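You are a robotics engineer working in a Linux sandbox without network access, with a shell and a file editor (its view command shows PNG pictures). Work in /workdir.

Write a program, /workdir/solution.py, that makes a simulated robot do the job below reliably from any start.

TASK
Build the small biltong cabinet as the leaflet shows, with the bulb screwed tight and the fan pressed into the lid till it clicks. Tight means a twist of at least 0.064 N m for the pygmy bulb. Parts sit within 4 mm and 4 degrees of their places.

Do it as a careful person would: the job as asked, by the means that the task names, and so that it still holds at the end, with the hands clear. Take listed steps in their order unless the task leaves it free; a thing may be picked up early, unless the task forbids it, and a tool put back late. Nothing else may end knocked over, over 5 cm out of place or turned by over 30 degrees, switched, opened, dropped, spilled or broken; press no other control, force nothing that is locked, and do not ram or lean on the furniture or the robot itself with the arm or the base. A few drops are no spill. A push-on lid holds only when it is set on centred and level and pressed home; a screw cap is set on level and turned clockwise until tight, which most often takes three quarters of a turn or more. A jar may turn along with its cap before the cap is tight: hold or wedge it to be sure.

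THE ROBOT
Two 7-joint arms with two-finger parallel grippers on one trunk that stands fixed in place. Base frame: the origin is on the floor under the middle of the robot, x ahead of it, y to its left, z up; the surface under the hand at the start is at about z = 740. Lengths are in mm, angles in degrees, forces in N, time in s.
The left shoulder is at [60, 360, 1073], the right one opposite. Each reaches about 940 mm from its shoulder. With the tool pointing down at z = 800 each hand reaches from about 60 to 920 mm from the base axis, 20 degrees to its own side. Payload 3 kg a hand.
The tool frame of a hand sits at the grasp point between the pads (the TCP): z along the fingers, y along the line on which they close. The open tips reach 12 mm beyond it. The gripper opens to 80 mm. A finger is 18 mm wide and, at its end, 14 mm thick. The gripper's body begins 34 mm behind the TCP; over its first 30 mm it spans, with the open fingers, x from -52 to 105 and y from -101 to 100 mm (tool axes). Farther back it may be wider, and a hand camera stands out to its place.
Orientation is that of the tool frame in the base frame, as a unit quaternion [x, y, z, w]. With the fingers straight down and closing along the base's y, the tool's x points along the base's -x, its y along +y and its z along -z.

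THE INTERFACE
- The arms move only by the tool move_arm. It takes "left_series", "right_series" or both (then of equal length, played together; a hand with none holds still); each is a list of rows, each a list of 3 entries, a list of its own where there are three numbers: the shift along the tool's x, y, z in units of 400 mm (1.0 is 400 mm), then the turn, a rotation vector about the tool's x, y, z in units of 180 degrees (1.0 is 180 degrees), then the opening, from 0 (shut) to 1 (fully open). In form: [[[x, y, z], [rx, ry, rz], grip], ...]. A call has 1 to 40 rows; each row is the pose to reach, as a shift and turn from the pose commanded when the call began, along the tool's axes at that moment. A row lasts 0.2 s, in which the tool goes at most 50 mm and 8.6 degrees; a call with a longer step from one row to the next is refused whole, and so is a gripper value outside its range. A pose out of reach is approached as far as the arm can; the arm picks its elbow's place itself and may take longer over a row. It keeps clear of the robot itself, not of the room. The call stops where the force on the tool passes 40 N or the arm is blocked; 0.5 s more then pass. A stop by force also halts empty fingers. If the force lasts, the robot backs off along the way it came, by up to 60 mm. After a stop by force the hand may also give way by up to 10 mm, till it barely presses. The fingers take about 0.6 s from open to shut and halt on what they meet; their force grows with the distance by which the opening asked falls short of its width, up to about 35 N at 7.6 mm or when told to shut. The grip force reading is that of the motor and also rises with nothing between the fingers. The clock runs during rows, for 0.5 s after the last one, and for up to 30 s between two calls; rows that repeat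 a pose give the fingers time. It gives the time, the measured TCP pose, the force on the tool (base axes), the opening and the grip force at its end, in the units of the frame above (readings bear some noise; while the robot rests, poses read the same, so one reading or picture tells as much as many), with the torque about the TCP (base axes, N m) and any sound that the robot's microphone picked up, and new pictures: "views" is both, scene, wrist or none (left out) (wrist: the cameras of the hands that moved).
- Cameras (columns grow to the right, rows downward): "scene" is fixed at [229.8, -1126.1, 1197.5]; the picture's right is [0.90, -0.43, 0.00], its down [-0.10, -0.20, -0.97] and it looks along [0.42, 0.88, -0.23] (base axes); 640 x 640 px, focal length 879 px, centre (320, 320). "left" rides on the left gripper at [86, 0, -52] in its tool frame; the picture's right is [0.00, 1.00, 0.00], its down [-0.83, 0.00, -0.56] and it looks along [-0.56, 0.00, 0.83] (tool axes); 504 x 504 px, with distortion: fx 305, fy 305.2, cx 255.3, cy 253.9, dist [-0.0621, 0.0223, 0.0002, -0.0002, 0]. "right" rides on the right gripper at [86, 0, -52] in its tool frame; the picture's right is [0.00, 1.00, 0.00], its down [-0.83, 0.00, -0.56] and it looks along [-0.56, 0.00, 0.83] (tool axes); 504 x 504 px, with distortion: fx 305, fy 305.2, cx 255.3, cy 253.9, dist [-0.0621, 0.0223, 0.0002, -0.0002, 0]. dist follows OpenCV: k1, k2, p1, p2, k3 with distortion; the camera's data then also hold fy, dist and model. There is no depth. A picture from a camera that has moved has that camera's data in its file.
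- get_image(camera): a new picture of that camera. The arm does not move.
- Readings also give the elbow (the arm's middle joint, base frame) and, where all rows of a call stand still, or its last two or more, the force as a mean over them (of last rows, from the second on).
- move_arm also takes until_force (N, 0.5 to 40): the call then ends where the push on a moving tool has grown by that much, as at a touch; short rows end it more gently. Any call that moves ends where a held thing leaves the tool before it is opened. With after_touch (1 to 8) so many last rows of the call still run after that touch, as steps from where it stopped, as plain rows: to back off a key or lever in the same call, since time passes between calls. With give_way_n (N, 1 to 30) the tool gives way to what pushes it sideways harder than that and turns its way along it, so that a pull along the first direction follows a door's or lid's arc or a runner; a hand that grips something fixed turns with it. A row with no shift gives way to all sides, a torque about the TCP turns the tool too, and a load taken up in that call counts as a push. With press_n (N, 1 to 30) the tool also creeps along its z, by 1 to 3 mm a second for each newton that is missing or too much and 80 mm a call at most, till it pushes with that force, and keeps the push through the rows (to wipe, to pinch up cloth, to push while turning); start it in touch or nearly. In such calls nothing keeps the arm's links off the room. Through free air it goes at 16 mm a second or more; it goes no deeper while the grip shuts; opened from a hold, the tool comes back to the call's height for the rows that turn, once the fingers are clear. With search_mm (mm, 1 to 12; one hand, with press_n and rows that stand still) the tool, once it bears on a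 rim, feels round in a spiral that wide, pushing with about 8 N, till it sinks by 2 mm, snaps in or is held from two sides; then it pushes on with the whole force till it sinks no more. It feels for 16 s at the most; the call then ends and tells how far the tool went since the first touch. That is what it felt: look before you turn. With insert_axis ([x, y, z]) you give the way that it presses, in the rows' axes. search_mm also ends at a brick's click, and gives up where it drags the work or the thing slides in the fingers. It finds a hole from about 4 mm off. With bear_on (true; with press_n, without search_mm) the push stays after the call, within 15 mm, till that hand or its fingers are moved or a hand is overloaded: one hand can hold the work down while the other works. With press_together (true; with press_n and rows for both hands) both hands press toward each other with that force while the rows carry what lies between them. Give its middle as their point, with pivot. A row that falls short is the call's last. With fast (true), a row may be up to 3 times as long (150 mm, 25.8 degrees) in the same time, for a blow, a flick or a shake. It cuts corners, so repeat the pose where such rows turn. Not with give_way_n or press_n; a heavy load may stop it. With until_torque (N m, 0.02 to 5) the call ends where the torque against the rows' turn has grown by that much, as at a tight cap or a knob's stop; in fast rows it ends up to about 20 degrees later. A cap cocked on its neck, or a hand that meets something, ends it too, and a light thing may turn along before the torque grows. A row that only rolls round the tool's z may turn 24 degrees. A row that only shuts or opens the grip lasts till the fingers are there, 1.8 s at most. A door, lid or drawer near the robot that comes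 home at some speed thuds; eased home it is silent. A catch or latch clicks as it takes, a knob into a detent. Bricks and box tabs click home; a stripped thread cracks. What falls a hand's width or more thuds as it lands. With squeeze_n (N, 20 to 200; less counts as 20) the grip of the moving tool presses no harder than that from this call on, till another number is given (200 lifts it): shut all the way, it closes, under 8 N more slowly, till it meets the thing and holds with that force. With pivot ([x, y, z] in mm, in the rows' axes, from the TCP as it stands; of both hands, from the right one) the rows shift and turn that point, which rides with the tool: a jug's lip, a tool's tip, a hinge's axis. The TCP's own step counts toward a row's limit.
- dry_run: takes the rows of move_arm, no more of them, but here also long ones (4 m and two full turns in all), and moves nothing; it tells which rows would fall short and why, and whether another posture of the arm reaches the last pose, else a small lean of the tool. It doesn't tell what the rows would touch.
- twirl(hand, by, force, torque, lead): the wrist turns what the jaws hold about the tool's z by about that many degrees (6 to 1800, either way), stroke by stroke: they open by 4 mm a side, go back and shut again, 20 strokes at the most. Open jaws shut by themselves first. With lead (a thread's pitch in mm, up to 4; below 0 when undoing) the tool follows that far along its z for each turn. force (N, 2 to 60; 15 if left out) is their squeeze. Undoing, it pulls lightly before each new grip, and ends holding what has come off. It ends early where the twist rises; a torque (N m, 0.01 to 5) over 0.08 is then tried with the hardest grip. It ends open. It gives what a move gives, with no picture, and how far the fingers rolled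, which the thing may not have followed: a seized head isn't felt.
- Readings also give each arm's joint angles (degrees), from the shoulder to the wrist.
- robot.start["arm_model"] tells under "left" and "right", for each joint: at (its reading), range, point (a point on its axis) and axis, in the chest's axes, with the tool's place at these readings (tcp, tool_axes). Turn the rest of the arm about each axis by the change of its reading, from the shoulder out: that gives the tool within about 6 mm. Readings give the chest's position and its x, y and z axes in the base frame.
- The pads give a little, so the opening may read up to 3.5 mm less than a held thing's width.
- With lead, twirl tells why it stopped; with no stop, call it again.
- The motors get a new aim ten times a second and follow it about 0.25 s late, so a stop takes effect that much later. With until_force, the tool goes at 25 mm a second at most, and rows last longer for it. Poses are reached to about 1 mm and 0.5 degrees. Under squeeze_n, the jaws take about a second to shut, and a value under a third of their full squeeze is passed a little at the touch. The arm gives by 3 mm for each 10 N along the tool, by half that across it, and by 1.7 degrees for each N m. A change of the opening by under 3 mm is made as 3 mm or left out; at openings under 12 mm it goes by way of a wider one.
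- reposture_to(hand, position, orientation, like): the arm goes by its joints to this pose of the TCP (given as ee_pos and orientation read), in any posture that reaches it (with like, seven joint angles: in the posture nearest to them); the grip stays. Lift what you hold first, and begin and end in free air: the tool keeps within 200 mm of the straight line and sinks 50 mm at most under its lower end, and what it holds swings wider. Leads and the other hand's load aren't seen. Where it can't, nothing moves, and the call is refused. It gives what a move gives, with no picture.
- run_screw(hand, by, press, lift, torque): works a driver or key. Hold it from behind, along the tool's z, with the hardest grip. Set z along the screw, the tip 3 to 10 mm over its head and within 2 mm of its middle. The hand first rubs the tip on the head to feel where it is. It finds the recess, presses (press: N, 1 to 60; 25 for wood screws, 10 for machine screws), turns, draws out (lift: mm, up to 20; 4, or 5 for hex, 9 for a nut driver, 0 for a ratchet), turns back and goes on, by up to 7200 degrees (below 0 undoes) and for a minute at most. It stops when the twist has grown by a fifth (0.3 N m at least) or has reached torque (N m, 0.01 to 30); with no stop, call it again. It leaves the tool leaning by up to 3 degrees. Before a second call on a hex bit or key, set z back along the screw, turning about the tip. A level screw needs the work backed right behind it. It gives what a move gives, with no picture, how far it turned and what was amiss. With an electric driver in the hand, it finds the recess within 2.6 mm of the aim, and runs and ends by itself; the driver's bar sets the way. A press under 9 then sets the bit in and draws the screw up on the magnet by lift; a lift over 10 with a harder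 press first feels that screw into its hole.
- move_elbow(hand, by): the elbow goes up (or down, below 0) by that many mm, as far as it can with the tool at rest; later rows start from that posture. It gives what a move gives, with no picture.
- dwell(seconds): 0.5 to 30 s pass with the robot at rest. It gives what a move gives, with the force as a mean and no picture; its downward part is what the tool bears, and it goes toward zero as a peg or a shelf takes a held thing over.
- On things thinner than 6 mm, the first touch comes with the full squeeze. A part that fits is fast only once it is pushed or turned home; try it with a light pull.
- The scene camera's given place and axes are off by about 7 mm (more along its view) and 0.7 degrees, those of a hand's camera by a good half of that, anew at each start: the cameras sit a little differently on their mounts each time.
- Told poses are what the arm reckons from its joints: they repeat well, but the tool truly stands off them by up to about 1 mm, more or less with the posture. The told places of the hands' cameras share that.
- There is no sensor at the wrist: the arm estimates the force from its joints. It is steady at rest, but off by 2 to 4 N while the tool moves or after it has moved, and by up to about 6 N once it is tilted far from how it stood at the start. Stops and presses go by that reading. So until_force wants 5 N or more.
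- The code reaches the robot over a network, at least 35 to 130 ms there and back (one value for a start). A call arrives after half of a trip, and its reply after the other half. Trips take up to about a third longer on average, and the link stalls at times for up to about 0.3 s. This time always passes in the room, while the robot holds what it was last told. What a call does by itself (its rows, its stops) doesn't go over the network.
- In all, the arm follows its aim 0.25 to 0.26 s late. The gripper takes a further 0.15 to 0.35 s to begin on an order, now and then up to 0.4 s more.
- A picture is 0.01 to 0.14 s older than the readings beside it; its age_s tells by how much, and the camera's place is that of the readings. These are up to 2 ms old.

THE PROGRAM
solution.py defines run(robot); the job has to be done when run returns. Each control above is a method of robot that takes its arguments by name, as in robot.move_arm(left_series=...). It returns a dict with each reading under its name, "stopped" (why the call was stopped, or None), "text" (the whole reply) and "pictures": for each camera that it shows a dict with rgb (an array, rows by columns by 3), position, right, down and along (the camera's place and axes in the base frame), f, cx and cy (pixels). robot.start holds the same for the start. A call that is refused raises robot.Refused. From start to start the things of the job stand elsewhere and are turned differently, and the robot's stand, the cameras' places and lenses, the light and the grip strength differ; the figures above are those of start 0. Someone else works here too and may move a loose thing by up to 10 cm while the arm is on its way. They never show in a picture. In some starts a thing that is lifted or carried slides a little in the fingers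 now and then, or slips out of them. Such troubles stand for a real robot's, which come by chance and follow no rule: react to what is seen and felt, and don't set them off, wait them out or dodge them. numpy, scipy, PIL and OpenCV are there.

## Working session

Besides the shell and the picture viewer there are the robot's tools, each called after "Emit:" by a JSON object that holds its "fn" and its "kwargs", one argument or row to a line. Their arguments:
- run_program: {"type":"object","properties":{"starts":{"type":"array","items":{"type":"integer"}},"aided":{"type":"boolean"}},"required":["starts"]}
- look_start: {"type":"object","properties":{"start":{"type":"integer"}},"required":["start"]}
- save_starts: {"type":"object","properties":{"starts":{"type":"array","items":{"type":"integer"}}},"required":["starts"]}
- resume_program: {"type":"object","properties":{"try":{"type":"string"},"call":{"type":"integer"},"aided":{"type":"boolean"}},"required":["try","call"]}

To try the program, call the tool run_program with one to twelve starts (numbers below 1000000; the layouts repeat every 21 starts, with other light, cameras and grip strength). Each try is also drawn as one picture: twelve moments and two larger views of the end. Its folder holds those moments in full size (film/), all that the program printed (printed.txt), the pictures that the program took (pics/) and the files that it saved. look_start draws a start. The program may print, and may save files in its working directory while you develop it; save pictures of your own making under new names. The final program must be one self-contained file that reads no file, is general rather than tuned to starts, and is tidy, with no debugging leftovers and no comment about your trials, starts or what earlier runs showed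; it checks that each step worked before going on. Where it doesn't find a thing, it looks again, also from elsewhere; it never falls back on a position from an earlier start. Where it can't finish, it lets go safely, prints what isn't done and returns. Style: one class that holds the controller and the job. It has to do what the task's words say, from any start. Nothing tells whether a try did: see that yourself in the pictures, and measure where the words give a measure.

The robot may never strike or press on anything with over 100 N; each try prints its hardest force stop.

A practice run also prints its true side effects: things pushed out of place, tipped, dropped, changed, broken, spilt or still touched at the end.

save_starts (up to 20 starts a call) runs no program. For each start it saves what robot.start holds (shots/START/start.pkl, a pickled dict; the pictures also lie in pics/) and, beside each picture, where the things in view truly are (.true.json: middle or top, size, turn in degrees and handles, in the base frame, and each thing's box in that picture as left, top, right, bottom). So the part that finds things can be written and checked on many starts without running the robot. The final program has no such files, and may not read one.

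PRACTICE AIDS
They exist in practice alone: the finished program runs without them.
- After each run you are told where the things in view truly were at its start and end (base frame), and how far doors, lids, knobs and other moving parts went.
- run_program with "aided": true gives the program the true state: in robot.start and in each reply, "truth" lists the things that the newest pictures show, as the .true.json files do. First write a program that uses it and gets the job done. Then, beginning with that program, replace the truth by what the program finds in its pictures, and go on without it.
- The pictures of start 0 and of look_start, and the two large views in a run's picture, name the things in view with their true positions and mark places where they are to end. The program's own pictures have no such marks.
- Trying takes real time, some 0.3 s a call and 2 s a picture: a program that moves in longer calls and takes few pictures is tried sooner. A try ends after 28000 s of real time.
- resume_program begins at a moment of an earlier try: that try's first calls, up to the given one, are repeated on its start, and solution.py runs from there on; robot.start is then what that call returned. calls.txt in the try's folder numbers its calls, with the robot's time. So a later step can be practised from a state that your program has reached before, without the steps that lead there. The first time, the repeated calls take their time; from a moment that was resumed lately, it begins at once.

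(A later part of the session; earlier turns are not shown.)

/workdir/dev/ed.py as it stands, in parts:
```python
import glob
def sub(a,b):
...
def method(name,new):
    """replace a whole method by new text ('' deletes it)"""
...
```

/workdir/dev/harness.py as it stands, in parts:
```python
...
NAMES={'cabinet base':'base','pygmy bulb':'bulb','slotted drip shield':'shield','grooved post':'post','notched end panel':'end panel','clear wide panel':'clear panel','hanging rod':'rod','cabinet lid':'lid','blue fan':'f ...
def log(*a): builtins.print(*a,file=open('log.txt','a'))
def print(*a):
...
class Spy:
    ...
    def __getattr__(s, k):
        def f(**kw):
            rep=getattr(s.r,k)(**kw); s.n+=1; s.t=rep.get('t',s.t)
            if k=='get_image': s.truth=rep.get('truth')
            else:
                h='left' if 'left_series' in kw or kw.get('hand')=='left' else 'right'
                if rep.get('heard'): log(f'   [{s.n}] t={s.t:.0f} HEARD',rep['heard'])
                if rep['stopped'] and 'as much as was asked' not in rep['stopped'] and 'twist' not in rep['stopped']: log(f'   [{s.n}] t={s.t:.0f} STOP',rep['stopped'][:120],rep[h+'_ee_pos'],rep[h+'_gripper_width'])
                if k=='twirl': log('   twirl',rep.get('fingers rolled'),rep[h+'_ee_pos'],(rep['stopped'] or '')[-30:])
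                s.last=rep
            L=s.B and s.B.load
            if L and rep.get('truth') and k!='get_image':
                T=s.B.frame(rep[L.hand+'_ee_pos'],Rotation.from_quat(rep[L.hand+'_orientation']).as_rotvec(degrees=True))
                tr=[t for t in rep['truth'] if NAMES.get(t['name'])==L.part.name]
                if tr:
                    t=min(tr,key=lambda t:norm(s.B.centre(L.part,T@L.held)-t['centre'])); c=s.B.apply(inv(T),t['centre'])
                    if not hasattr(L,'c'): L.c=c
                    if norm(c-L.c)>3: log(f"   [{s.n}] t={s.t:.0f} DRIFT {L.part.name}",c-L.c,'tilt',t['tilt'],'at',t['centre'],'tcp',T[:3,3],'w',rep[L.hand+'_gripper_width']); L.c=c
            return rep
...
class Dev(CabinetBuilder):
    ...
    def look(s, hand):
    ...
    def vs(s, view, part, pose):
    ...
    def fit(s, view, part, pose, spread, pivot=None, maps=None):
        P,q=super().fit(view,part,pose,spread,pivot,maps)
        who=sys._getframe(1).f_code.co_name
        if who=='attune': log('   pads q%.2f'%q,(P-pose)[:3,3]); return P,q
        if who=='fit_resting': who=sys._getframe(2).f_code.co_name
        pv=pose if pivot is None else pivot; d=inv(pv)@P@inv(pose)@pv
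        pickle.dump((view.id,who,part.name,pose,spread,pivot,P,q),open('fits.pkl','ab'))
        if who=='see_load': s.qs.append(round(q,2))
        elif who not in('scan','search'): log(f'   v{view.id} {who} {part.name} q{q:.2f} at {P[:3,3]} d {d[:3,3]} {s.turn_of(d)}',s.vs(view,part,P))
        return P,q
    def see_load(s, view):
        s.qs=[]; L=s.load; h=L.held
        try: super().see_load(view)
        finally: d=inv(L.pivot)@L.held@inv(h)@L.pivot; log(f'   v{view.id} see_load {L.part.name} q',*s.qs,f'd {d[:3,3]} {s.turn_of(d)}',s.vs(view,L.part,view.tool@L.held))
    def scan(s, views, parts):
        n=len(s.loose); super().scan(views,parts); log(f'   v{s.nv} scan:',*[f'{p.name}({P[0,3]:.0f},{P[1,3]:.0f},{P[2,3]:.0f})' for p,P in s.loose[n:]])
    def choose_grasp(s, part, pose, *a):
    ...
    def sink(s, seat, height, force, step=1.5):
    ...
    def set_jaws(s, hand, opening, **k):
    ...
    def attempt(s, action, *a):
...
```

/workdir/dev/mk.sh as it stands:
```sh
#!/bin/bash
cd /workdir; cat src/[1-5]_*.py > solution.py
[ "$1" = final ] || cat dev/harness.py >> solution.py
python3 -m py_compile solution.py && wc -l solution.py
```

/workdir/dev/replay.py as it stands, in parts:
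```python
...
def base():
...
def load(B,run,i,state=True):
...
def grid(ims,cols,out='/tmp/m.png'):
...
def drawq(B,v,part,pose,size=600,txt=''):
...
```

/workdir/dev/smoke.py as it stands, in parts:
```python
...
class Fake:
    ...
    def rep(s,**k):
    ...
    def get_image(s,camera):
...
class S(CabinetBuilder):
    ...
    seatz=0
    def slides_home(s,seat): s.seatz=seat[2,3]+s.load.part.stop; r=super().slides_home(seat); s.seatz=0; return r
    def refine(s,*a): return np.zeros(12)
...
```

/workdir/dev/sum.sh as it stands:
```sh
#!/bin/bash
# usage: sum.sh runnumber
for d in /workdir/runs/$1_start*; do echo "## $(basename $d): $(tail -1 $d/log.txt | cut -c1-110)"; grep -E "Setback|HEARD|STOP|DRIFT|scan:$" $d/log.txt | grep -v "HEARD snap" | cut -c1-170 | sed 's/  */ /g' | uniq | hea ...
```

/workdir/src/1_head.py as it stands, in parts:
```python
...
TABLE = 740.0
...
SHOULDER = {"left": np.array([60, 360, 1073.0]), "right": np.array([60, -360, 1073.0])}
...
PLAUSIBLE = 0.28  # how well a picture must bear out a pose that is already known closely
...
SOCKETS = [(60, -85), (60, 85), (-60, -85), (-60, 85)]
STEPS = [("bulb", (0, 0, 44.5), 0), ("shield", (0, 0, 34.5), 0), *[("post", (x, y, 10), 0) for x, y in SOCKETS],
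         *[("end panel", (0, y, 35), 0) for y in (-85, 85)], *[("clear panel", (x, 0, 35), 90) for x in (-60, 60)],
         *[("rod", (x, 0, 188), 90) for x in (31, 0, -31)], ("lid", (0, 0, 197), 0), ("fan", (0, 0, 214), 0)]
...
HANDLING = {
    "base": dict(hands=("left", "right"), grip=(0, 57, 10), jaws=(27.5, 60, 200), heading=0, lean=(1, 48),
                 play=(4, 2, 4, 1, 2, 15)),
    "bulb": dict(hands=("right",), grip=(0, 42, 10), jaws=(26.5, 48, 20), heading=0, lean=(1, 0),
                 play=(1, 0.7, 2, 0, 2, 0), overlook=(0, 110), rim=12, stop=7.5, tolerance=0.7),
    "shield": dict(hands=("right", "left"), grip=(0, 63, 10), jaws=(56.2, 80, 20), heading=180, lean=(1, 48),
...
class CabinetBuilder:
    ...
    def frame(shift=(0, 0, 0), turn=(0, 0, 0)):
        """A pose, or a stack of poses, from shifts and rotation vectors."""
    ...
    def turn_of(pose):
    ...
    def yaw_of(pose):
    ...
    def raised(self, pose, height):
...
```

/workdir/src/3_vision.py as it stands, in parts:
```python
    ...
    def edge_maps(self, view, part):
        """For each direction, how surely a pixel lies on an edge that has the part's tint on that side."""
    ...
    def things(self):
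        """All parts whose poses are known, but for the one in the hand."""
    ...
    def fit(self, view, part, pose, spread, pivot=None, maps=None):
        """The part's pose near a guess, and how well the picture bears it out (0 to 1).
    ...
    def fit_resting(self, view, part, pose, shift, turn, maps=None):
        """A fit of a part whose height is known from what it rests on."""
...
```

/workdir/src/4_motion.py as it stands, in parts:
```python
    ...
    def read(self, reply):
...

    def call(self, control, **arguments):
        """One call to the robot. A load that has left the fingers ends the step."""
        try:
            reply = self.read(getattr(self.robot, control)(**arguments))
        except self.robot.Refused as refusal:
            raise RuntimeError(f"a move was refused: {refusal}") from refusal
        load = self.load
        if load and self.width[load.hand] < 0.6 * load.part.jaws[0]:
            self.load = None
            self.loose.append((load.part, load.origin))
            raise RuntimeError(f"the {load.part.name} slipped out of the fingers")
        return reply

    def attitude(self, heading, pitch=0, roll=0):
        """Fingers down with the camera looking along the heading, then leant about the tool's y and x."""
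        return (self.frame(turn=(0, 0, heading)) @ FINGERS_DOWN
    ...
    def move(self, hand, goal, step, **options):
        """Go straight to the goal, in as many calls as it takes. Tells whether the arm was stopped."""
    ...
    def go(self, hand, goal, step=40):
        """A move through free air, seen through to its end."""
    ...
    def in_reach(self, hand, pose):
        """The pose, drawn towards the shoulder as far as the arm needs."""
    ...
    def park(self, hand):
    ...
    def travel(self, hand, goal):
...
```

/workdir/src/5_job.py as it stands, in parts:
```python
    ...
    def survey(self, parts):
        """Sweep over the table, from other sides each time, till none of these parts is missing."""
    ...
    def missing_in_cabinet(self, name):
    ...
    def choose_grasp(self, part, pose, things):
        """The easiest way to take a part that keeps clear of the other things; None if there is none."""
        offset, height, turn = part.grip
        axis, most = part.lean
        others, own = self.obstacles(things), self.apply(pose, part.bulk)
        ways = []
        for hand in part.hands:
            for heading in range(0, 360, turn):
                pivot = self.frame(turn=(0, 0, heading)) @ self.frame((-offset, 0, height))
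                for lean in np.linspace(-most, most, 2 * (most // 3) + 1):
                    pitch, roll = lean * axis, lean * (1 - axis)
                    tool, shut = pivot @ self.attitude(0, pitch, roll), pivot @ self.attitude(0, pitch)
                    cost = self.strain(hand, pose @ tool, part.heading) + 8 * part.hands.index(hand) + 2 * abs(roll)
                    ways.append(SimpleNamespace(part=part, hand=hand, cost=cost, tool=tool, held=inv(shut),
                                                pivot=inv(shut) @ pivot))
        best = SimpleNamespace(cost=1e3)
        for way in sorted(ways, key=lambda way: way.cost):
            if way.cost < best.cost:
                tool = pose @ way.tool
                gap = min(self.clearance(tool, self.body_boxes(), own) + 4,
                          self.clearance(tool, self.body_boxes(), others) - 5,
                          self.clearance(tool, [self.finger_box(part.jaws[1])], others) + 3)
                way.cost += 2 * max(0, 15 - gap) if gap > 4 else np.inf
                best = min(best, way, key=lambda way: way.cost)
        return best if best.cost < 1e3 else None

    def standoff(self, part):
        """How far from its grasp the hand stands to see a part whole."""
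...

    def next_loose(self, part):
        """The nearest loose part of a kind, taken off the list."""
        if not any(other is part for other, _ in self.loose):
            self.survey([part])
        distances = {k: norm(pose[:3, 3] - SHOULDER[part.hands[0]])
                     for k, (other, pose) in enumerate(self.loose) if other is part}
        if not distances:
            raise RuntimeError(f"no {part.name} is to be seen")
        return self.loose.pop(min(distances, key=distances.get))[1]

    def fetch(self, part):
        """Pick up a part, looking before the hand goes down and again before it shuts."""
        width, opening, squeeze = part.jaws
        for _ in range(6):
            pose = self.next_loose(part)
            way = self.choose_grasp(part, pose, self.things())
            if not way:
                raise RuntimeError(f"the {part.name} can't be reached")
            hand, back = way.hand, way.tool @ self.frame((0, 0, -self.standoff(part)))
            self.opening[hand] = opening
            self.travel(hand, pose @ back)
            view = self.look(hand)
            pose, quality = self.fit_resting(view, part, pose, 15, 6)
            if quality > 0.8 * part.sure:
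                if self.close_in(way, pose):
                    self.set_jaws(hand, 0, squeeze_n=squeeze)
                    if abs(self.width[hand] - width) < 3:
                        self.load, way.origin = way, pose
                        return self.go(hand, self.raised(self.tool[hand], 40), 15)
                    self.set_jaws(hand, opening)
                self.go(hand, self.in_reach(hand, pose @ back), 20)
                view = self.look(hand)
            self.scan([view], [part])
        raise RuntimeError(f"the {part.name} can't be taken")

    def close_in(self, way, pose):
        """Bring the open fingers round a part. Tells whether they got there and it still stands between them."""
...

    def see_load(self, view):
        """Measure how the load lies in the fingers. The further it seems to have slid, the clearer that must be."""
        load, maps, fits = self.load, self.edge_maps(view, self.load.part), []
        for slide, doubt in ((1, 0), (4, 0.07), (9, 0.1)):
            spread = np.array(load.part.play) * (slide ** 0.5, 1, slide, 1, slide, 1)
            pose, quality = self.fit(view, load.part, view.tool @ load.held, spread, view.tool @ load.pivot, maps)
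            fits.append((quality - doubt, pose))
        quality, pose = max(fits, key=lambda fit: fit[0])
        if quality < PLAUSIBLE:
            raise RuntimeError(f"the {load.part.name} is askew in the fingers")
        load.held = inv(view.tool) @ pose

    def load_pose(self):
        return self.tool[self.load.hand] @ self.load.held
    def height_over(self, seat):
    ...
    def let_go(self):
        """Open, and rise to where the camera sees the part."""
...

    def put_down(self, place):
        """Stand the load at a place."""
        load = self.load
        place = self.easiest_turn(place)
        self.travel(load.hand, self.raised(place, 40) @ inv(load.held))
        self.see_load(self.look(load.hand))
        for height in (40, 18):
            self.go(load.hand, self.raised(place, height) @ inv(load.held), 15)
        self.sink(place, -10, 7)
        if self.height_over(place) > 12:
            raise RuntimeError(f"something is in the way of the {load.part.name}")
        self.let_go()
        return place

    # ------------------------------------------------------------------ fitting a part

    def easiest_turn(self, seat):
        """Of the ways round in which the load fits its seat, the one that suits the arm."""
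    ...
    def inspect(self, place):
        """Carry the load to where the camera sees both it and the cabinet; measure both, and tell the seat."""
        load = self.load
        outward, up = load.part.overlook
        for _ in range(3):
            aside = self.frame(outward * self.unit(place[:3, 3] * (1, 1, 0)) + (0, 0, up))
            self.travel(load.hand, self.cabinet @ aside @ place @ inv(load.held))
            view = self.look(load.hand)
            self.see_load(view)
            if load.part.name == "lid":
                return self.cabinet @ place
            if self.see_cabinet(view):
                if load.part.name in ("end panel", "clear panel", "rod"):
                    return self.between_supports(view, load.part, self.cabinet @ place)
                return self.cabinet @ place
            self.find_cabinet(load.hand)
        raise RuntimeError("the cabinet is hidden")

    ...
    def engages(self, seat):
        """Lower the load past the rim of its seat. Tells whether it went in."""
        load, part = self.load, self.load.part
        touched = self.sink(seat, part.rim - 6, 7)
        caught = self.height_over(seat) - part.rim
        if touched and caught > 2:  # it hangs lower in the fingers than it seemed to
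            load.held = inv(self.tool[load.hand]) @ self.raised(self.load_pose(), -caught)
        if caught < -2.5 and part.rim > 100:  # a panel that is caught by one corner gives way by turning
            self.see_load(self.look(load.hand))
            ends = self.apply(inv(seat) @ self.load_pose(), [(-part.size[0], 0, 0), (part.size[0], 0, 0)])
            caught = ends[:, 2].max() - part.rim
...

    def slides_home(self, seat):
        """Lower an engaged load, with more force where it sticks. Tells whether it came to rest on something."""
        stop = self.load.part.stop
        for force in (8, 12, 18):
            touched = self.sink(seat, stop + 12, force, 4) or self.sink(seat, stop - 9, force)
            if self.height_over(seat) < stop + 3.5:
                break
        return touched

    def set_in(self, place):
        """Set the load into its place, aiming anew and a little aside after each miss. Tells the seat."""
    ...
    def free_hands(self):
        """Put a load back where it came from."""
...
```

View /tmp/m.png

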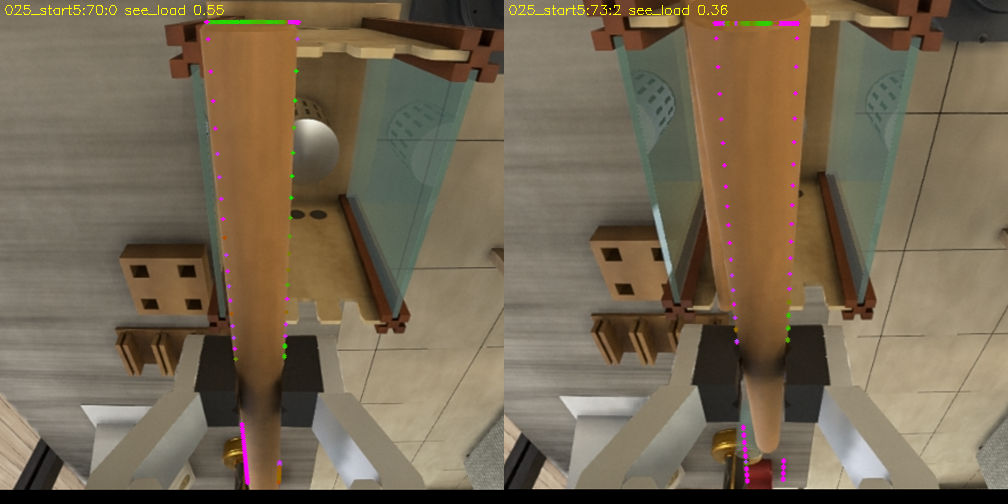

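```bash
cd /workdir/dev; cat t1.py | head -30; cat > t16.py <<'E'
from replay import *
B=base(); v=load(B,'025_start5',73); L=B.load; maps=B.edge_maps(v,L.part)
out=[]
for pitch in (-18,-12,-6,0,6,12,18):
  for z in (0,-6):
    g=v.tool@L.pivot@B.frame((0,0,z),(0,pitch,0))@inv(L.pivot)@L.held
    P,q=B.fit(v,L.part,g,(5,0.6,4,0,4,0.6),v.tool@L.pivot,maps)
    d=inv(L.pivot)@inv(v.tool)@P@inv(L.held)@L.pivot
    print(pitch,z,round(q,2),d[:3,3],B.turn_of(d),P[:3,3]); out.append((q,P))
P=max(out,key=lambda o:o[0])[1]
grid([drawq(B,v,L.part,P,504)],1)
E
python3 t16.py
```

```text
import sys,glob,pickle,json,time,numpy as np,cv2
from types import SimpleNamespace as NS
np.set_printoptions(precision=2,suppress=True,linewidth=200)
exec(''.join(open(f).read() for f in sorted(glob.glob('/workdir/src/[1-5]_*.py'))))
NAMES={'cabinet base':'base','pygmy bulb':'bulb','slotted drip shield':'shield','grooved post':'post','notched end panel':'end panel','clear wide panel':'clear panel','hanging rod':'rod','cabinet lid':'lid','blue fan':'fan'}
def fake(st): return NS(start=st,get_image=lambda camera:{'pictures':st['pictures']})
if __name__=='__main__':
  h=sys.argv[1]; names=sys.argv[2].split(',')
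  for s in map(int,sys.argv[3:]):
    st=pickle.load(open(f'/workdir/shots/{s}/start.pkl','rb')); B=CabinetBuilder(fake(st)); v=B.look(h)
    T=json.load(open(f'/workdir/shots/{s}/pics/000_scene.true.json'))['things']
    for n in names:
        p=B.parts[n]; t0=time.time(); tr=[t for t in T if NAMES.get(t['name'])==n]
        F=B.search(v,p,B.frame((0,0,p.rest)),len(tr)); out=[]
        for P,q in F:
            d=min((P[:2,3]-t['centre'][:2] for t in tr),key=np.linalg.norm)
            out.append('%s%.2f(%.0f,%.0f)'%('*' if np.linalg.norm(d)<12 else '',q,*(d if np.linalg.norm(d)<12 else P[:2,3])))
        print(s,n,'%.1fs'%(time.time()-t0),' '.join(out))
-18 0 0.13 [-2.2  -0.03  1.85] [ -0.03 -16.39  -0.18] [ 598.64  158.2  1055.72]
-18 -6 0.09 [-1.8   0.29 -4.15] [ -0.02 -16.85  -0.1 ] [ 598.28  158.61 1049.88]
-12 0 0.17 [-0.37  0.03  2.21] [ 0.05 -9.31  0.45] [ 598.38  160.29 1053.61]
-12 -6 0.19 [-0.29 -0.09 -4.05] [ 0.04 -9.93  0.41] [ 598.51  160.38 1047.57]
-6 0 0.18 [ 0.2   0.41 -0.33] [-0.03 -3.65 -0.49] [ 598.33  160.85 1049.09]
-6 -6 0.19 [ 0.35  0.01 -3.68] [-0.04 -2.35 -0.71] [ 598.8   160.99 1045.29]
0 0 0.28 [-0.03  0.18 -2.04] [ 0.   -1.68  0.38] [ 598.25  160.59 1046.69]
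0 -6 0.3 [ 0.04  0.2  -4.36] [ 0.   -1.73  0.04] [ 598.34  160.67 1044.38]
6 0 0.12 [ 0.5  -0.34 -2.13] [ 0.02  8.54 -0.4 ] [ 599.02  160.46 1043.07]
6 -6 0.21 [-0.02  0.11 -6.52] [ 0.01 11.   -0.15] [ 598.47  159.73 1037.84]
12 0 0.14 [-0.4  -0.24 -2.83] [-0.01 13.07  0.08] [ 598.74  159.09 1040.84]
12 -6 0.19 [ 0.08  0.07 -6.28] [ 0.01 11.32 -0.13] [ 598.51  159.79 1037.98]
18 0 0.16 [-0.67 -0.22 -2.81] [-0.04 14.68  0.24] [ 598.66  158.62 1040.33]
18 -6 0.16 [-0.6   0.14 -6.74] [-0.02 13.75  0.14] [ 598.33  158.82 1036.71]
```

```bash
cd /workdir/dev; cat > p1.py <<'E'
from ed import *
method('call','''
    def call(self, control, **arguments):
        """One call to the robot. A load that has left the fingers ends the step."""
        try:
            reply = self.read(getattr(self.robot, control)(**arguments))
        except self.robot.Refused as refusal:
            raise RuntimeError(f"a move was refused: {refusal}") from refusal
        load = self.load
        if load and ("left the tool" in str(reply["stopped"]) or self.width[load.hand] < 0.6 * load.part.jaws[0]):
            self.load = None
            self.loose.append((load.part, load.origin))
            self.set_jaws(load.hand, load.part.jaws[1])
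            raise RuntimeError(f"the {load.part.name} slipped out of the fingers")
        return reply
''')
method('next_loose','''
    def next_loose(self, part):
        """The loose part of a kind to take next, a stray one first and else the nearest, and how to take it."""
        if not any(other is part for other, _ in self.loose):
            self.survey([part])
        ranks = {k: (abs(pose[2, 3] - TABLE - part.rest) < 5, norm(pose[:3, 3] - SHOULDER[part.hands[0]]))
                 for k, (other, pose) in enumerate(self.loose) if other is part}
        if not ranks:
            raise RuntimeError(f"no {part.name} is to be seen")
        index = min(ranks, key=ranks.get)
        way = self.choose_grasp(part, self.loose[index][1], self.things()[:index] + self.things()[index + 1:])
        if not way:
            raise RuntimeError(f"the {part.name} can't be reached")
        return self.loose.pop(index)[1], way

    def see_loose(self, view, part, pose):
        """A closer measurement of a loose part. From afar, a post's turn was hardly to be told."""
        maps, turns = self.edge_maps(view, part), range(-36, 37, 12) if part.name == "post" else [0]
        fits = [self.fit_resting(view, part, pose @ self.frame(turn=(0, 0, turn)), 15, 7, maps) for turn in turns]
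        return max(fits, key=lambda fit: fit[1])
''')
method('fetch','''
    def fetch(self, part):
        """Pick up a part, looking before the hand goes down and again before it shuts."""
        width, opening, squeeze = part.jaws
        for _ in range(6):
            expected, way = self.next_loose(part)
            hand, back = way.hand, way.tool @ self.frame((0, 0, -self.standoff(part)))
            self.opening[hand] = opening
            self.travel(hand, expected @ back)
            view = self.look(hand)
            pose, quality = self.see_loose(view, part, expected)
            if quality > 0.8 * part.sure:
                if norm(self.turn_of(inv(expected) @ pose)) > 8:
                    self.loose.append((part, pose))
                    continue
                if self.close_in(way, pose):
                    self.set_jaws(hand, 0, squeeze_n=squeeze)
                    if abs(self.width[hand] - width) < 3:
                        self.load, way.origin = way, pose
                        return self.go(hand, self.raised(self.tool[hand], 40), 15)
                    self.set_jaws(hand, opening)
                self.go(hand, self.in_reach(hand, pose @ back), 20)
                view = self.look(hand)
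            self.scan([view], [part])
        raise RuntimeError(f"the {part.name} can't be taken")
''')
sub('''way.cost += 2 * max(0, 15 - gap) if gap > 4 else np.inf''','''way.cost += 2 * max(0, 15 - gap) + 100 * (gap < 4) if gap > 3 else np.inf''')
sub('''others) + 3)''','''others) + 3.5 * (1 if part.name == "rod" else 0.85))''')
sub('''others) + 3.5 * (1 if part.name == "rod" else 0.85))''','''others) + 3)''')
method('see_load','''
    def see_load(self, view):
        """Measure how the load lies in the fingers. The further it seems to have slid, the clearer that must be."""
        load, maps, fits = self.load, self.edge_maps(view, self.load.part), []
        for slide, doubt in ((1, 0), (4, 0.07), (9, 0.1)):
            spread = np.array(load.part.play) * (slide ** 0.5, 1, slide, 1, slide, slide if load.part.top > 100 else 1)
            pose, quality = self.fit(view, load.part, view.tool @ load.held, spread, view.tool @ load.pivot, maps)
            fits.append((quality - doubt, pose))
        quality, pose = max(fits, key=lambda fit: fit[0])
        if quality > PLAUSIBLE:
            load.held = inv(view.tool) @ pose
        return quality > PLAUSIBLE
''')
sub('''            self.see_load(view)
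            if load.part.name == "lid":''','''            if not self.see_load(view):
                raise RuntimeError(f"the {load.part.name} is askew in the fingers")
            if load.part.name == "lid":''')
method('put_down','''
    def put_down(self, place):
        """Stand the load at a place."""
        load = self.load
        place = self.easiest_turn(place)
        self.travel(load.hand, self.raised(place, 40) @ inv(load.held))
        self.see_load(self.look(load.hand))
        self.go(load.hand, self.raised(place, 40) @ inv(load.held), 15)
        for force in (7, 12):
            self.sink(place, 12, force, 4) or self.sink(place, -10, force)
            if self.height_over(place) < 12:
                self.let_go()
                return place
        raise RuntimeError(f"something is in the way of the {load.part.name}")
''')
sub('''        if touched and caught > 2:  # it hangs lower in the fingers than it seemed to''','''        if touched and caught > -2.5:  # the touch tells better than the eye how low it hangs in the fingers''')
method('slides_home','''
    def slides_home(self, seat):
        """Lower an engaged load, with more force where it sticks. Tells whether it came to rest in its seat."""
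        part = self.load.part
        for force in (8, 12, 18):
            touched = self.sink(seat, part.stop + 12, force, 4) or self.sink(seat, part.stop - 9, force)
            if self.height_over(seat) < part.stop + 3.5:
                return touched
        return self.height_over(seat) < part.rim / 2
''')
method('build','''
    def withdraw(self):
        """Leave the hands empty and clear of the work, whatever has gone wrong."""
        for _ in range(3):
            try:
                self.free_hands()
                for hand in SHOULDER:
                    self.park(hand)
                return
            except RuntimeError as setback:
                print(f"Setback: {setback}.")
                if self.load:
                    self.move(self.load.hand, self.raised(self.tool[self.load.hand], -200), 4, until_force=7)
                    self.let_go()

    def build(self):
        try:
            self.survey([part for part in self.parts.values() if part.name in HANDLING])
            self.attempt(self.clear_site, 40)
            self.attempt(self.place_base)
            for hand in SHOULDER:
                self.attempt(self.calibrate, hand)
            for name, position, turn in STEPS:
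                if name == "post" and self.missing_in_cabinet(name) == len(SOCKETS):
                    self.attempt(self.clear_site, 150)  # the hand needs that much room beside the posts
                self.attempt(self.install, self.parts[name], self.frame(position, (0, 0, turn)))
            print("The cabinet is built.")
        except RuntimeError as setback:
            left = (["base"] + [name for name, _, _ in STEPS])[len(self.built):]
            print(f"Stopped, as {setback}. Not done: {', '.join(left)}.")
        self.withdraw()
''')
E
python3 p1.py
python3 - <<'E'
import re
s=open('/workdir/dev/harness.py').read()
s=s.replace("try: super().see_load(view)","try: return super().see_load(view)")
s=s.replace("elif who not in('scan','search')","elif who not in('scan','search','<listcomp>','see_loose')")
s=s.replace("    def scan(s, views","""    def see_loose(s, view, part, pose):
        P,q=super().see_loose(view,part,pose); log(f'   v{view.id} see_loose {part.name} q{q:.2f} at {P[:3,3]} d {(P-pose)[:3,3]} {s.turn_of(inv(pose)@P)}',s.vs(view,part,P)); return P,q
    def scan(s, views""")
s=s.replace("""            L=s.B and s.B.load
""","""            L=s.B and s.B.load
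            if L and k!='get_image' and 'left the tool' in str(rep['stopped']):
                s.r.dwell(seconds=1); s.n+=1
                for cam in('scene',L.hand):
                    r2=s.r.get_image(camera=cam); s.n+=1
                    cv2.imwrite(f'drop{s.n}_{cam}.png',r2['pictures'][cam]['rgb'][:,:,::-1])
                    log('   FELL',L.part.name,'from',L.origin[:3,3],'bottom',s.B.load_pose()[2,3].round(),[(t['centre'],t['tilt']) for t in r2.get('truth',[]) if NAMES.get(t['name'])==L.part.name])
""")
open('/workdir/dev/harness.py','w').write(s)
E
sed -i 's/Setback|HEARD/Setback|FELL|HEARD/' sum.sh
./mk.sh; cat smoke.py | head -60; python3 smoke.py q 0 7 | tail
```

```text
1199 solution.py
from t1 import *
class Fake:
    class Refused(Exception): pass
    def __init__(s,st):
        s.start=st; s.B=None; s.n=0; s.rows=0; s.worst=-99; s.roll=0
        s.T={h:CabinetBuilder.frame(st[h+'_ee_pos'],Rotation.from_quat(st[h+'_orientation']).as_rotvec(degrees=True)) for h in SHOULDER}; s.w={h:80 for h in SHOULDER}
        s.M={h:inv(s.T[h])@CabinetBuilder.camera_pose(CabinetBuilder,st['pictures'][h]) for h in SHOULDER}
    def rep(s,**k):
        r=dict(stopped='x' if k.get('until_force') and s.B.load and (s.T[s.B.load.hand]@s.B.load.held)[2,3]<(s.B.seatz-7) else None,text='rose to the torque',heard='snap')
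        for h in SHOULDER: r.update({h+'_ee_pos':s.T[h][:3,3].tolist(),h+'_orientation':Rotation.from_matrix(s.T[h][:3,:3]).as_quat().tolist(),h+'_gripper_width':s.w[h]})
        return r
    def move_arm(s,**k):
        h='left' if 'left_series' in k else 'right'; rows=k[h+'_series']; assert 1<=len(rows)<=40; json.dumps(k); s.n+=1; s.rows+=len(rows); T0=s.T[h]
        for d,r,g in rows:
            T=T0@s.B.frame(np.array(d)*400,np.array(r)*180); D=inv(s.T[h])@T
            assert norm(D[:3,3])<=50 and norm(s.B.turn_of(D))<=8.6,(D,h); assert 0<=g<=1
            s.T[h]=T; s.worst=max(s.worst,s.B.overreach(h,T)); s.roll=max(s.roll,abs(s.B.split(h,T)[5]-s.B.bearing(h,T)-ROLL_MIDDLE[h]))
        s.w[h]=g*80 if g>0 else s.B.cur.jaws[0]
        return s.rep(**k)
    def twirl(s,**k): s.w[k['hand']]=41; return s.rep(**k)
    def get_image(s,camera):
        C=s.T[camera]@s.M[camera]; p=dict(s.start['pictures'][camera],position=C[:3,3],right=C[:3,0],down=C[:3,1],along=C[:3,2]); s.pics=getattr(s,'pics',0)+1; return {'pictures':{camera:p}}
class S(CabinetBuilder):
    def fit(s,view,part,pose,spread,pivot=None,maps=None):
        n=len(s.outline(view,s.moved(pose,part.shape),s.screens(view,part,pose))[0])
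        if (V or n<25) and sys._getframe(2).f_code.co_name!="scan": print('   ',sys._getframe(1).f_code.co_name,part.name,n,s.split(view.hand,view.tool))
        return pose,1.
    seatz=0
    def slides_home(s,seat): s.seatz=seat[2,3]+s.load.part.stop; r=super().slides_home(seat); s.seatz=0; return r
    def refine(s,*a): return np.zeros(12)
    def search(s,view,part,rest,count=1):
        return [(s.frame(t['centre'][:2]+[0],(0,0,t['yaw']+OFF.get(part.name,90)))@rest,1.) for t in s.truth if NAMES.get(t['name'])==part.name]
    def fetch(s,part): s.cur=part; super().fetch(part); V and print('fetch',part.name,s.split(s.load.hand,s.tool[s.load.hand]))
    def choose_grasp(s,part,pose,things):
        w=super().choose_grasp(part,pose,things)
        if part.name in('base','shield','lid','fan') or not w: s.log.append(f"{part.name}:"+(f"{w.hand[0]}{s.split(w.hand,pose@w.tool)[5]:.0f}/{norm(s.split(w.hand,pose@w.tool)[3:5]):.0f}/c{w.cost:.0f}" if w else 'NONE'))
        return w
OFF={'rod':0,'end panel':0,'clear panel':0}
V=sys.argv[1]=='v'
for k in map(int,sys.argv[2:]):
    st=pickle.load(open(f'/workdir/shots/{k}/start.pkl','rb')); R=Fake(st); B=R.B=S(R); B.log=[]
    B.truth=json.load(open(f'/workdir/shots/{k}/pics/000_scene.true.json'))['things']
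    t0=time.time(); B.build(); print(k,R.n,R.rows,R.pics,'over %.0f roll %.0f'%(R.worst,R.roll),'%.0fs'%(time.time()-t0),*B.log)
Setback: the post can't be taken.
Stopped, as the post can't be taken. Not done: post, post, post, post, end panel, end panel, clear panel, clear panel, rod, rod, rod, lid, fan.
0 190 1251 64 over -1 roll 136 5s base:l-9/0/c0 shield:r205/42/c27 fan:r29/0/c0
Setback: the post can't be taken.
Setback: the post can't be taken.
Setback: the post can't be taken.
Setback: the post can't be taken.
Setback: the post can't be taken.
Stopped, as the post can't be taken. Not done: post, post, post, post, end panel, end panel, clear panel, clear panel, rod, rod, rod, lid, fan.
7 189 1245 64 over -0 roll 134 5s fan:r-48/0/c9 base:l-17/0/c0 shield:r202/33/c18
```

```bash
cd /workdir/dev; python3 - <<'E'
from ed import *
sub('range(-36, 37, 12) if','(0, 12, -12, 24, -24, 36, -36) if')
sub("From afar, a post's turn was hardly to be told.","From afar, a post's turn can hardly be told.")
E
./mk.sh; python3 smoke.py q 0 7 | tail -3; cat > t16.py <<'E'
from replay import *
B=base()
for run,i in (('025_start2',35),('025_start11',44),('025_start11',41)):
    v=load(B,run,i); f=[f for f in fits(run) if f[0]==i][0]; t0=time.time()
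    P,q=B.see_loose(v,B.parts['post'],f[3]); print(q,P[:3,3],B.yaw_of(P),B.yaw_of(f[3]),time.time()-t0)
E
python3 t16.py
```

```text
1199 solution.py
    between_supports end panel 15 [ 598.   140.  1050.5    0.    -0.    90. ]
The cabinet is built.
7 325 2567 80 over 2 roll 134 5s fan:r-48/0/c9 base:l-17/0/c0 shield:r202/33/c18 lid:r190/21/c11 fan:r20/0/c0
0.6302366 [738.26 416.74 746.  ] 0.09771217062266085 18.05021074923208 0.5264050960540771
0.60589063 [803.06 417.76 746.  ] 0.010306090978224087 23.087582572537002 0.4591500759124756
0.67138225 [803.25 353.64 746.  ] -0.3555224125065943 0.395190219325976 0.5825531482696533
```

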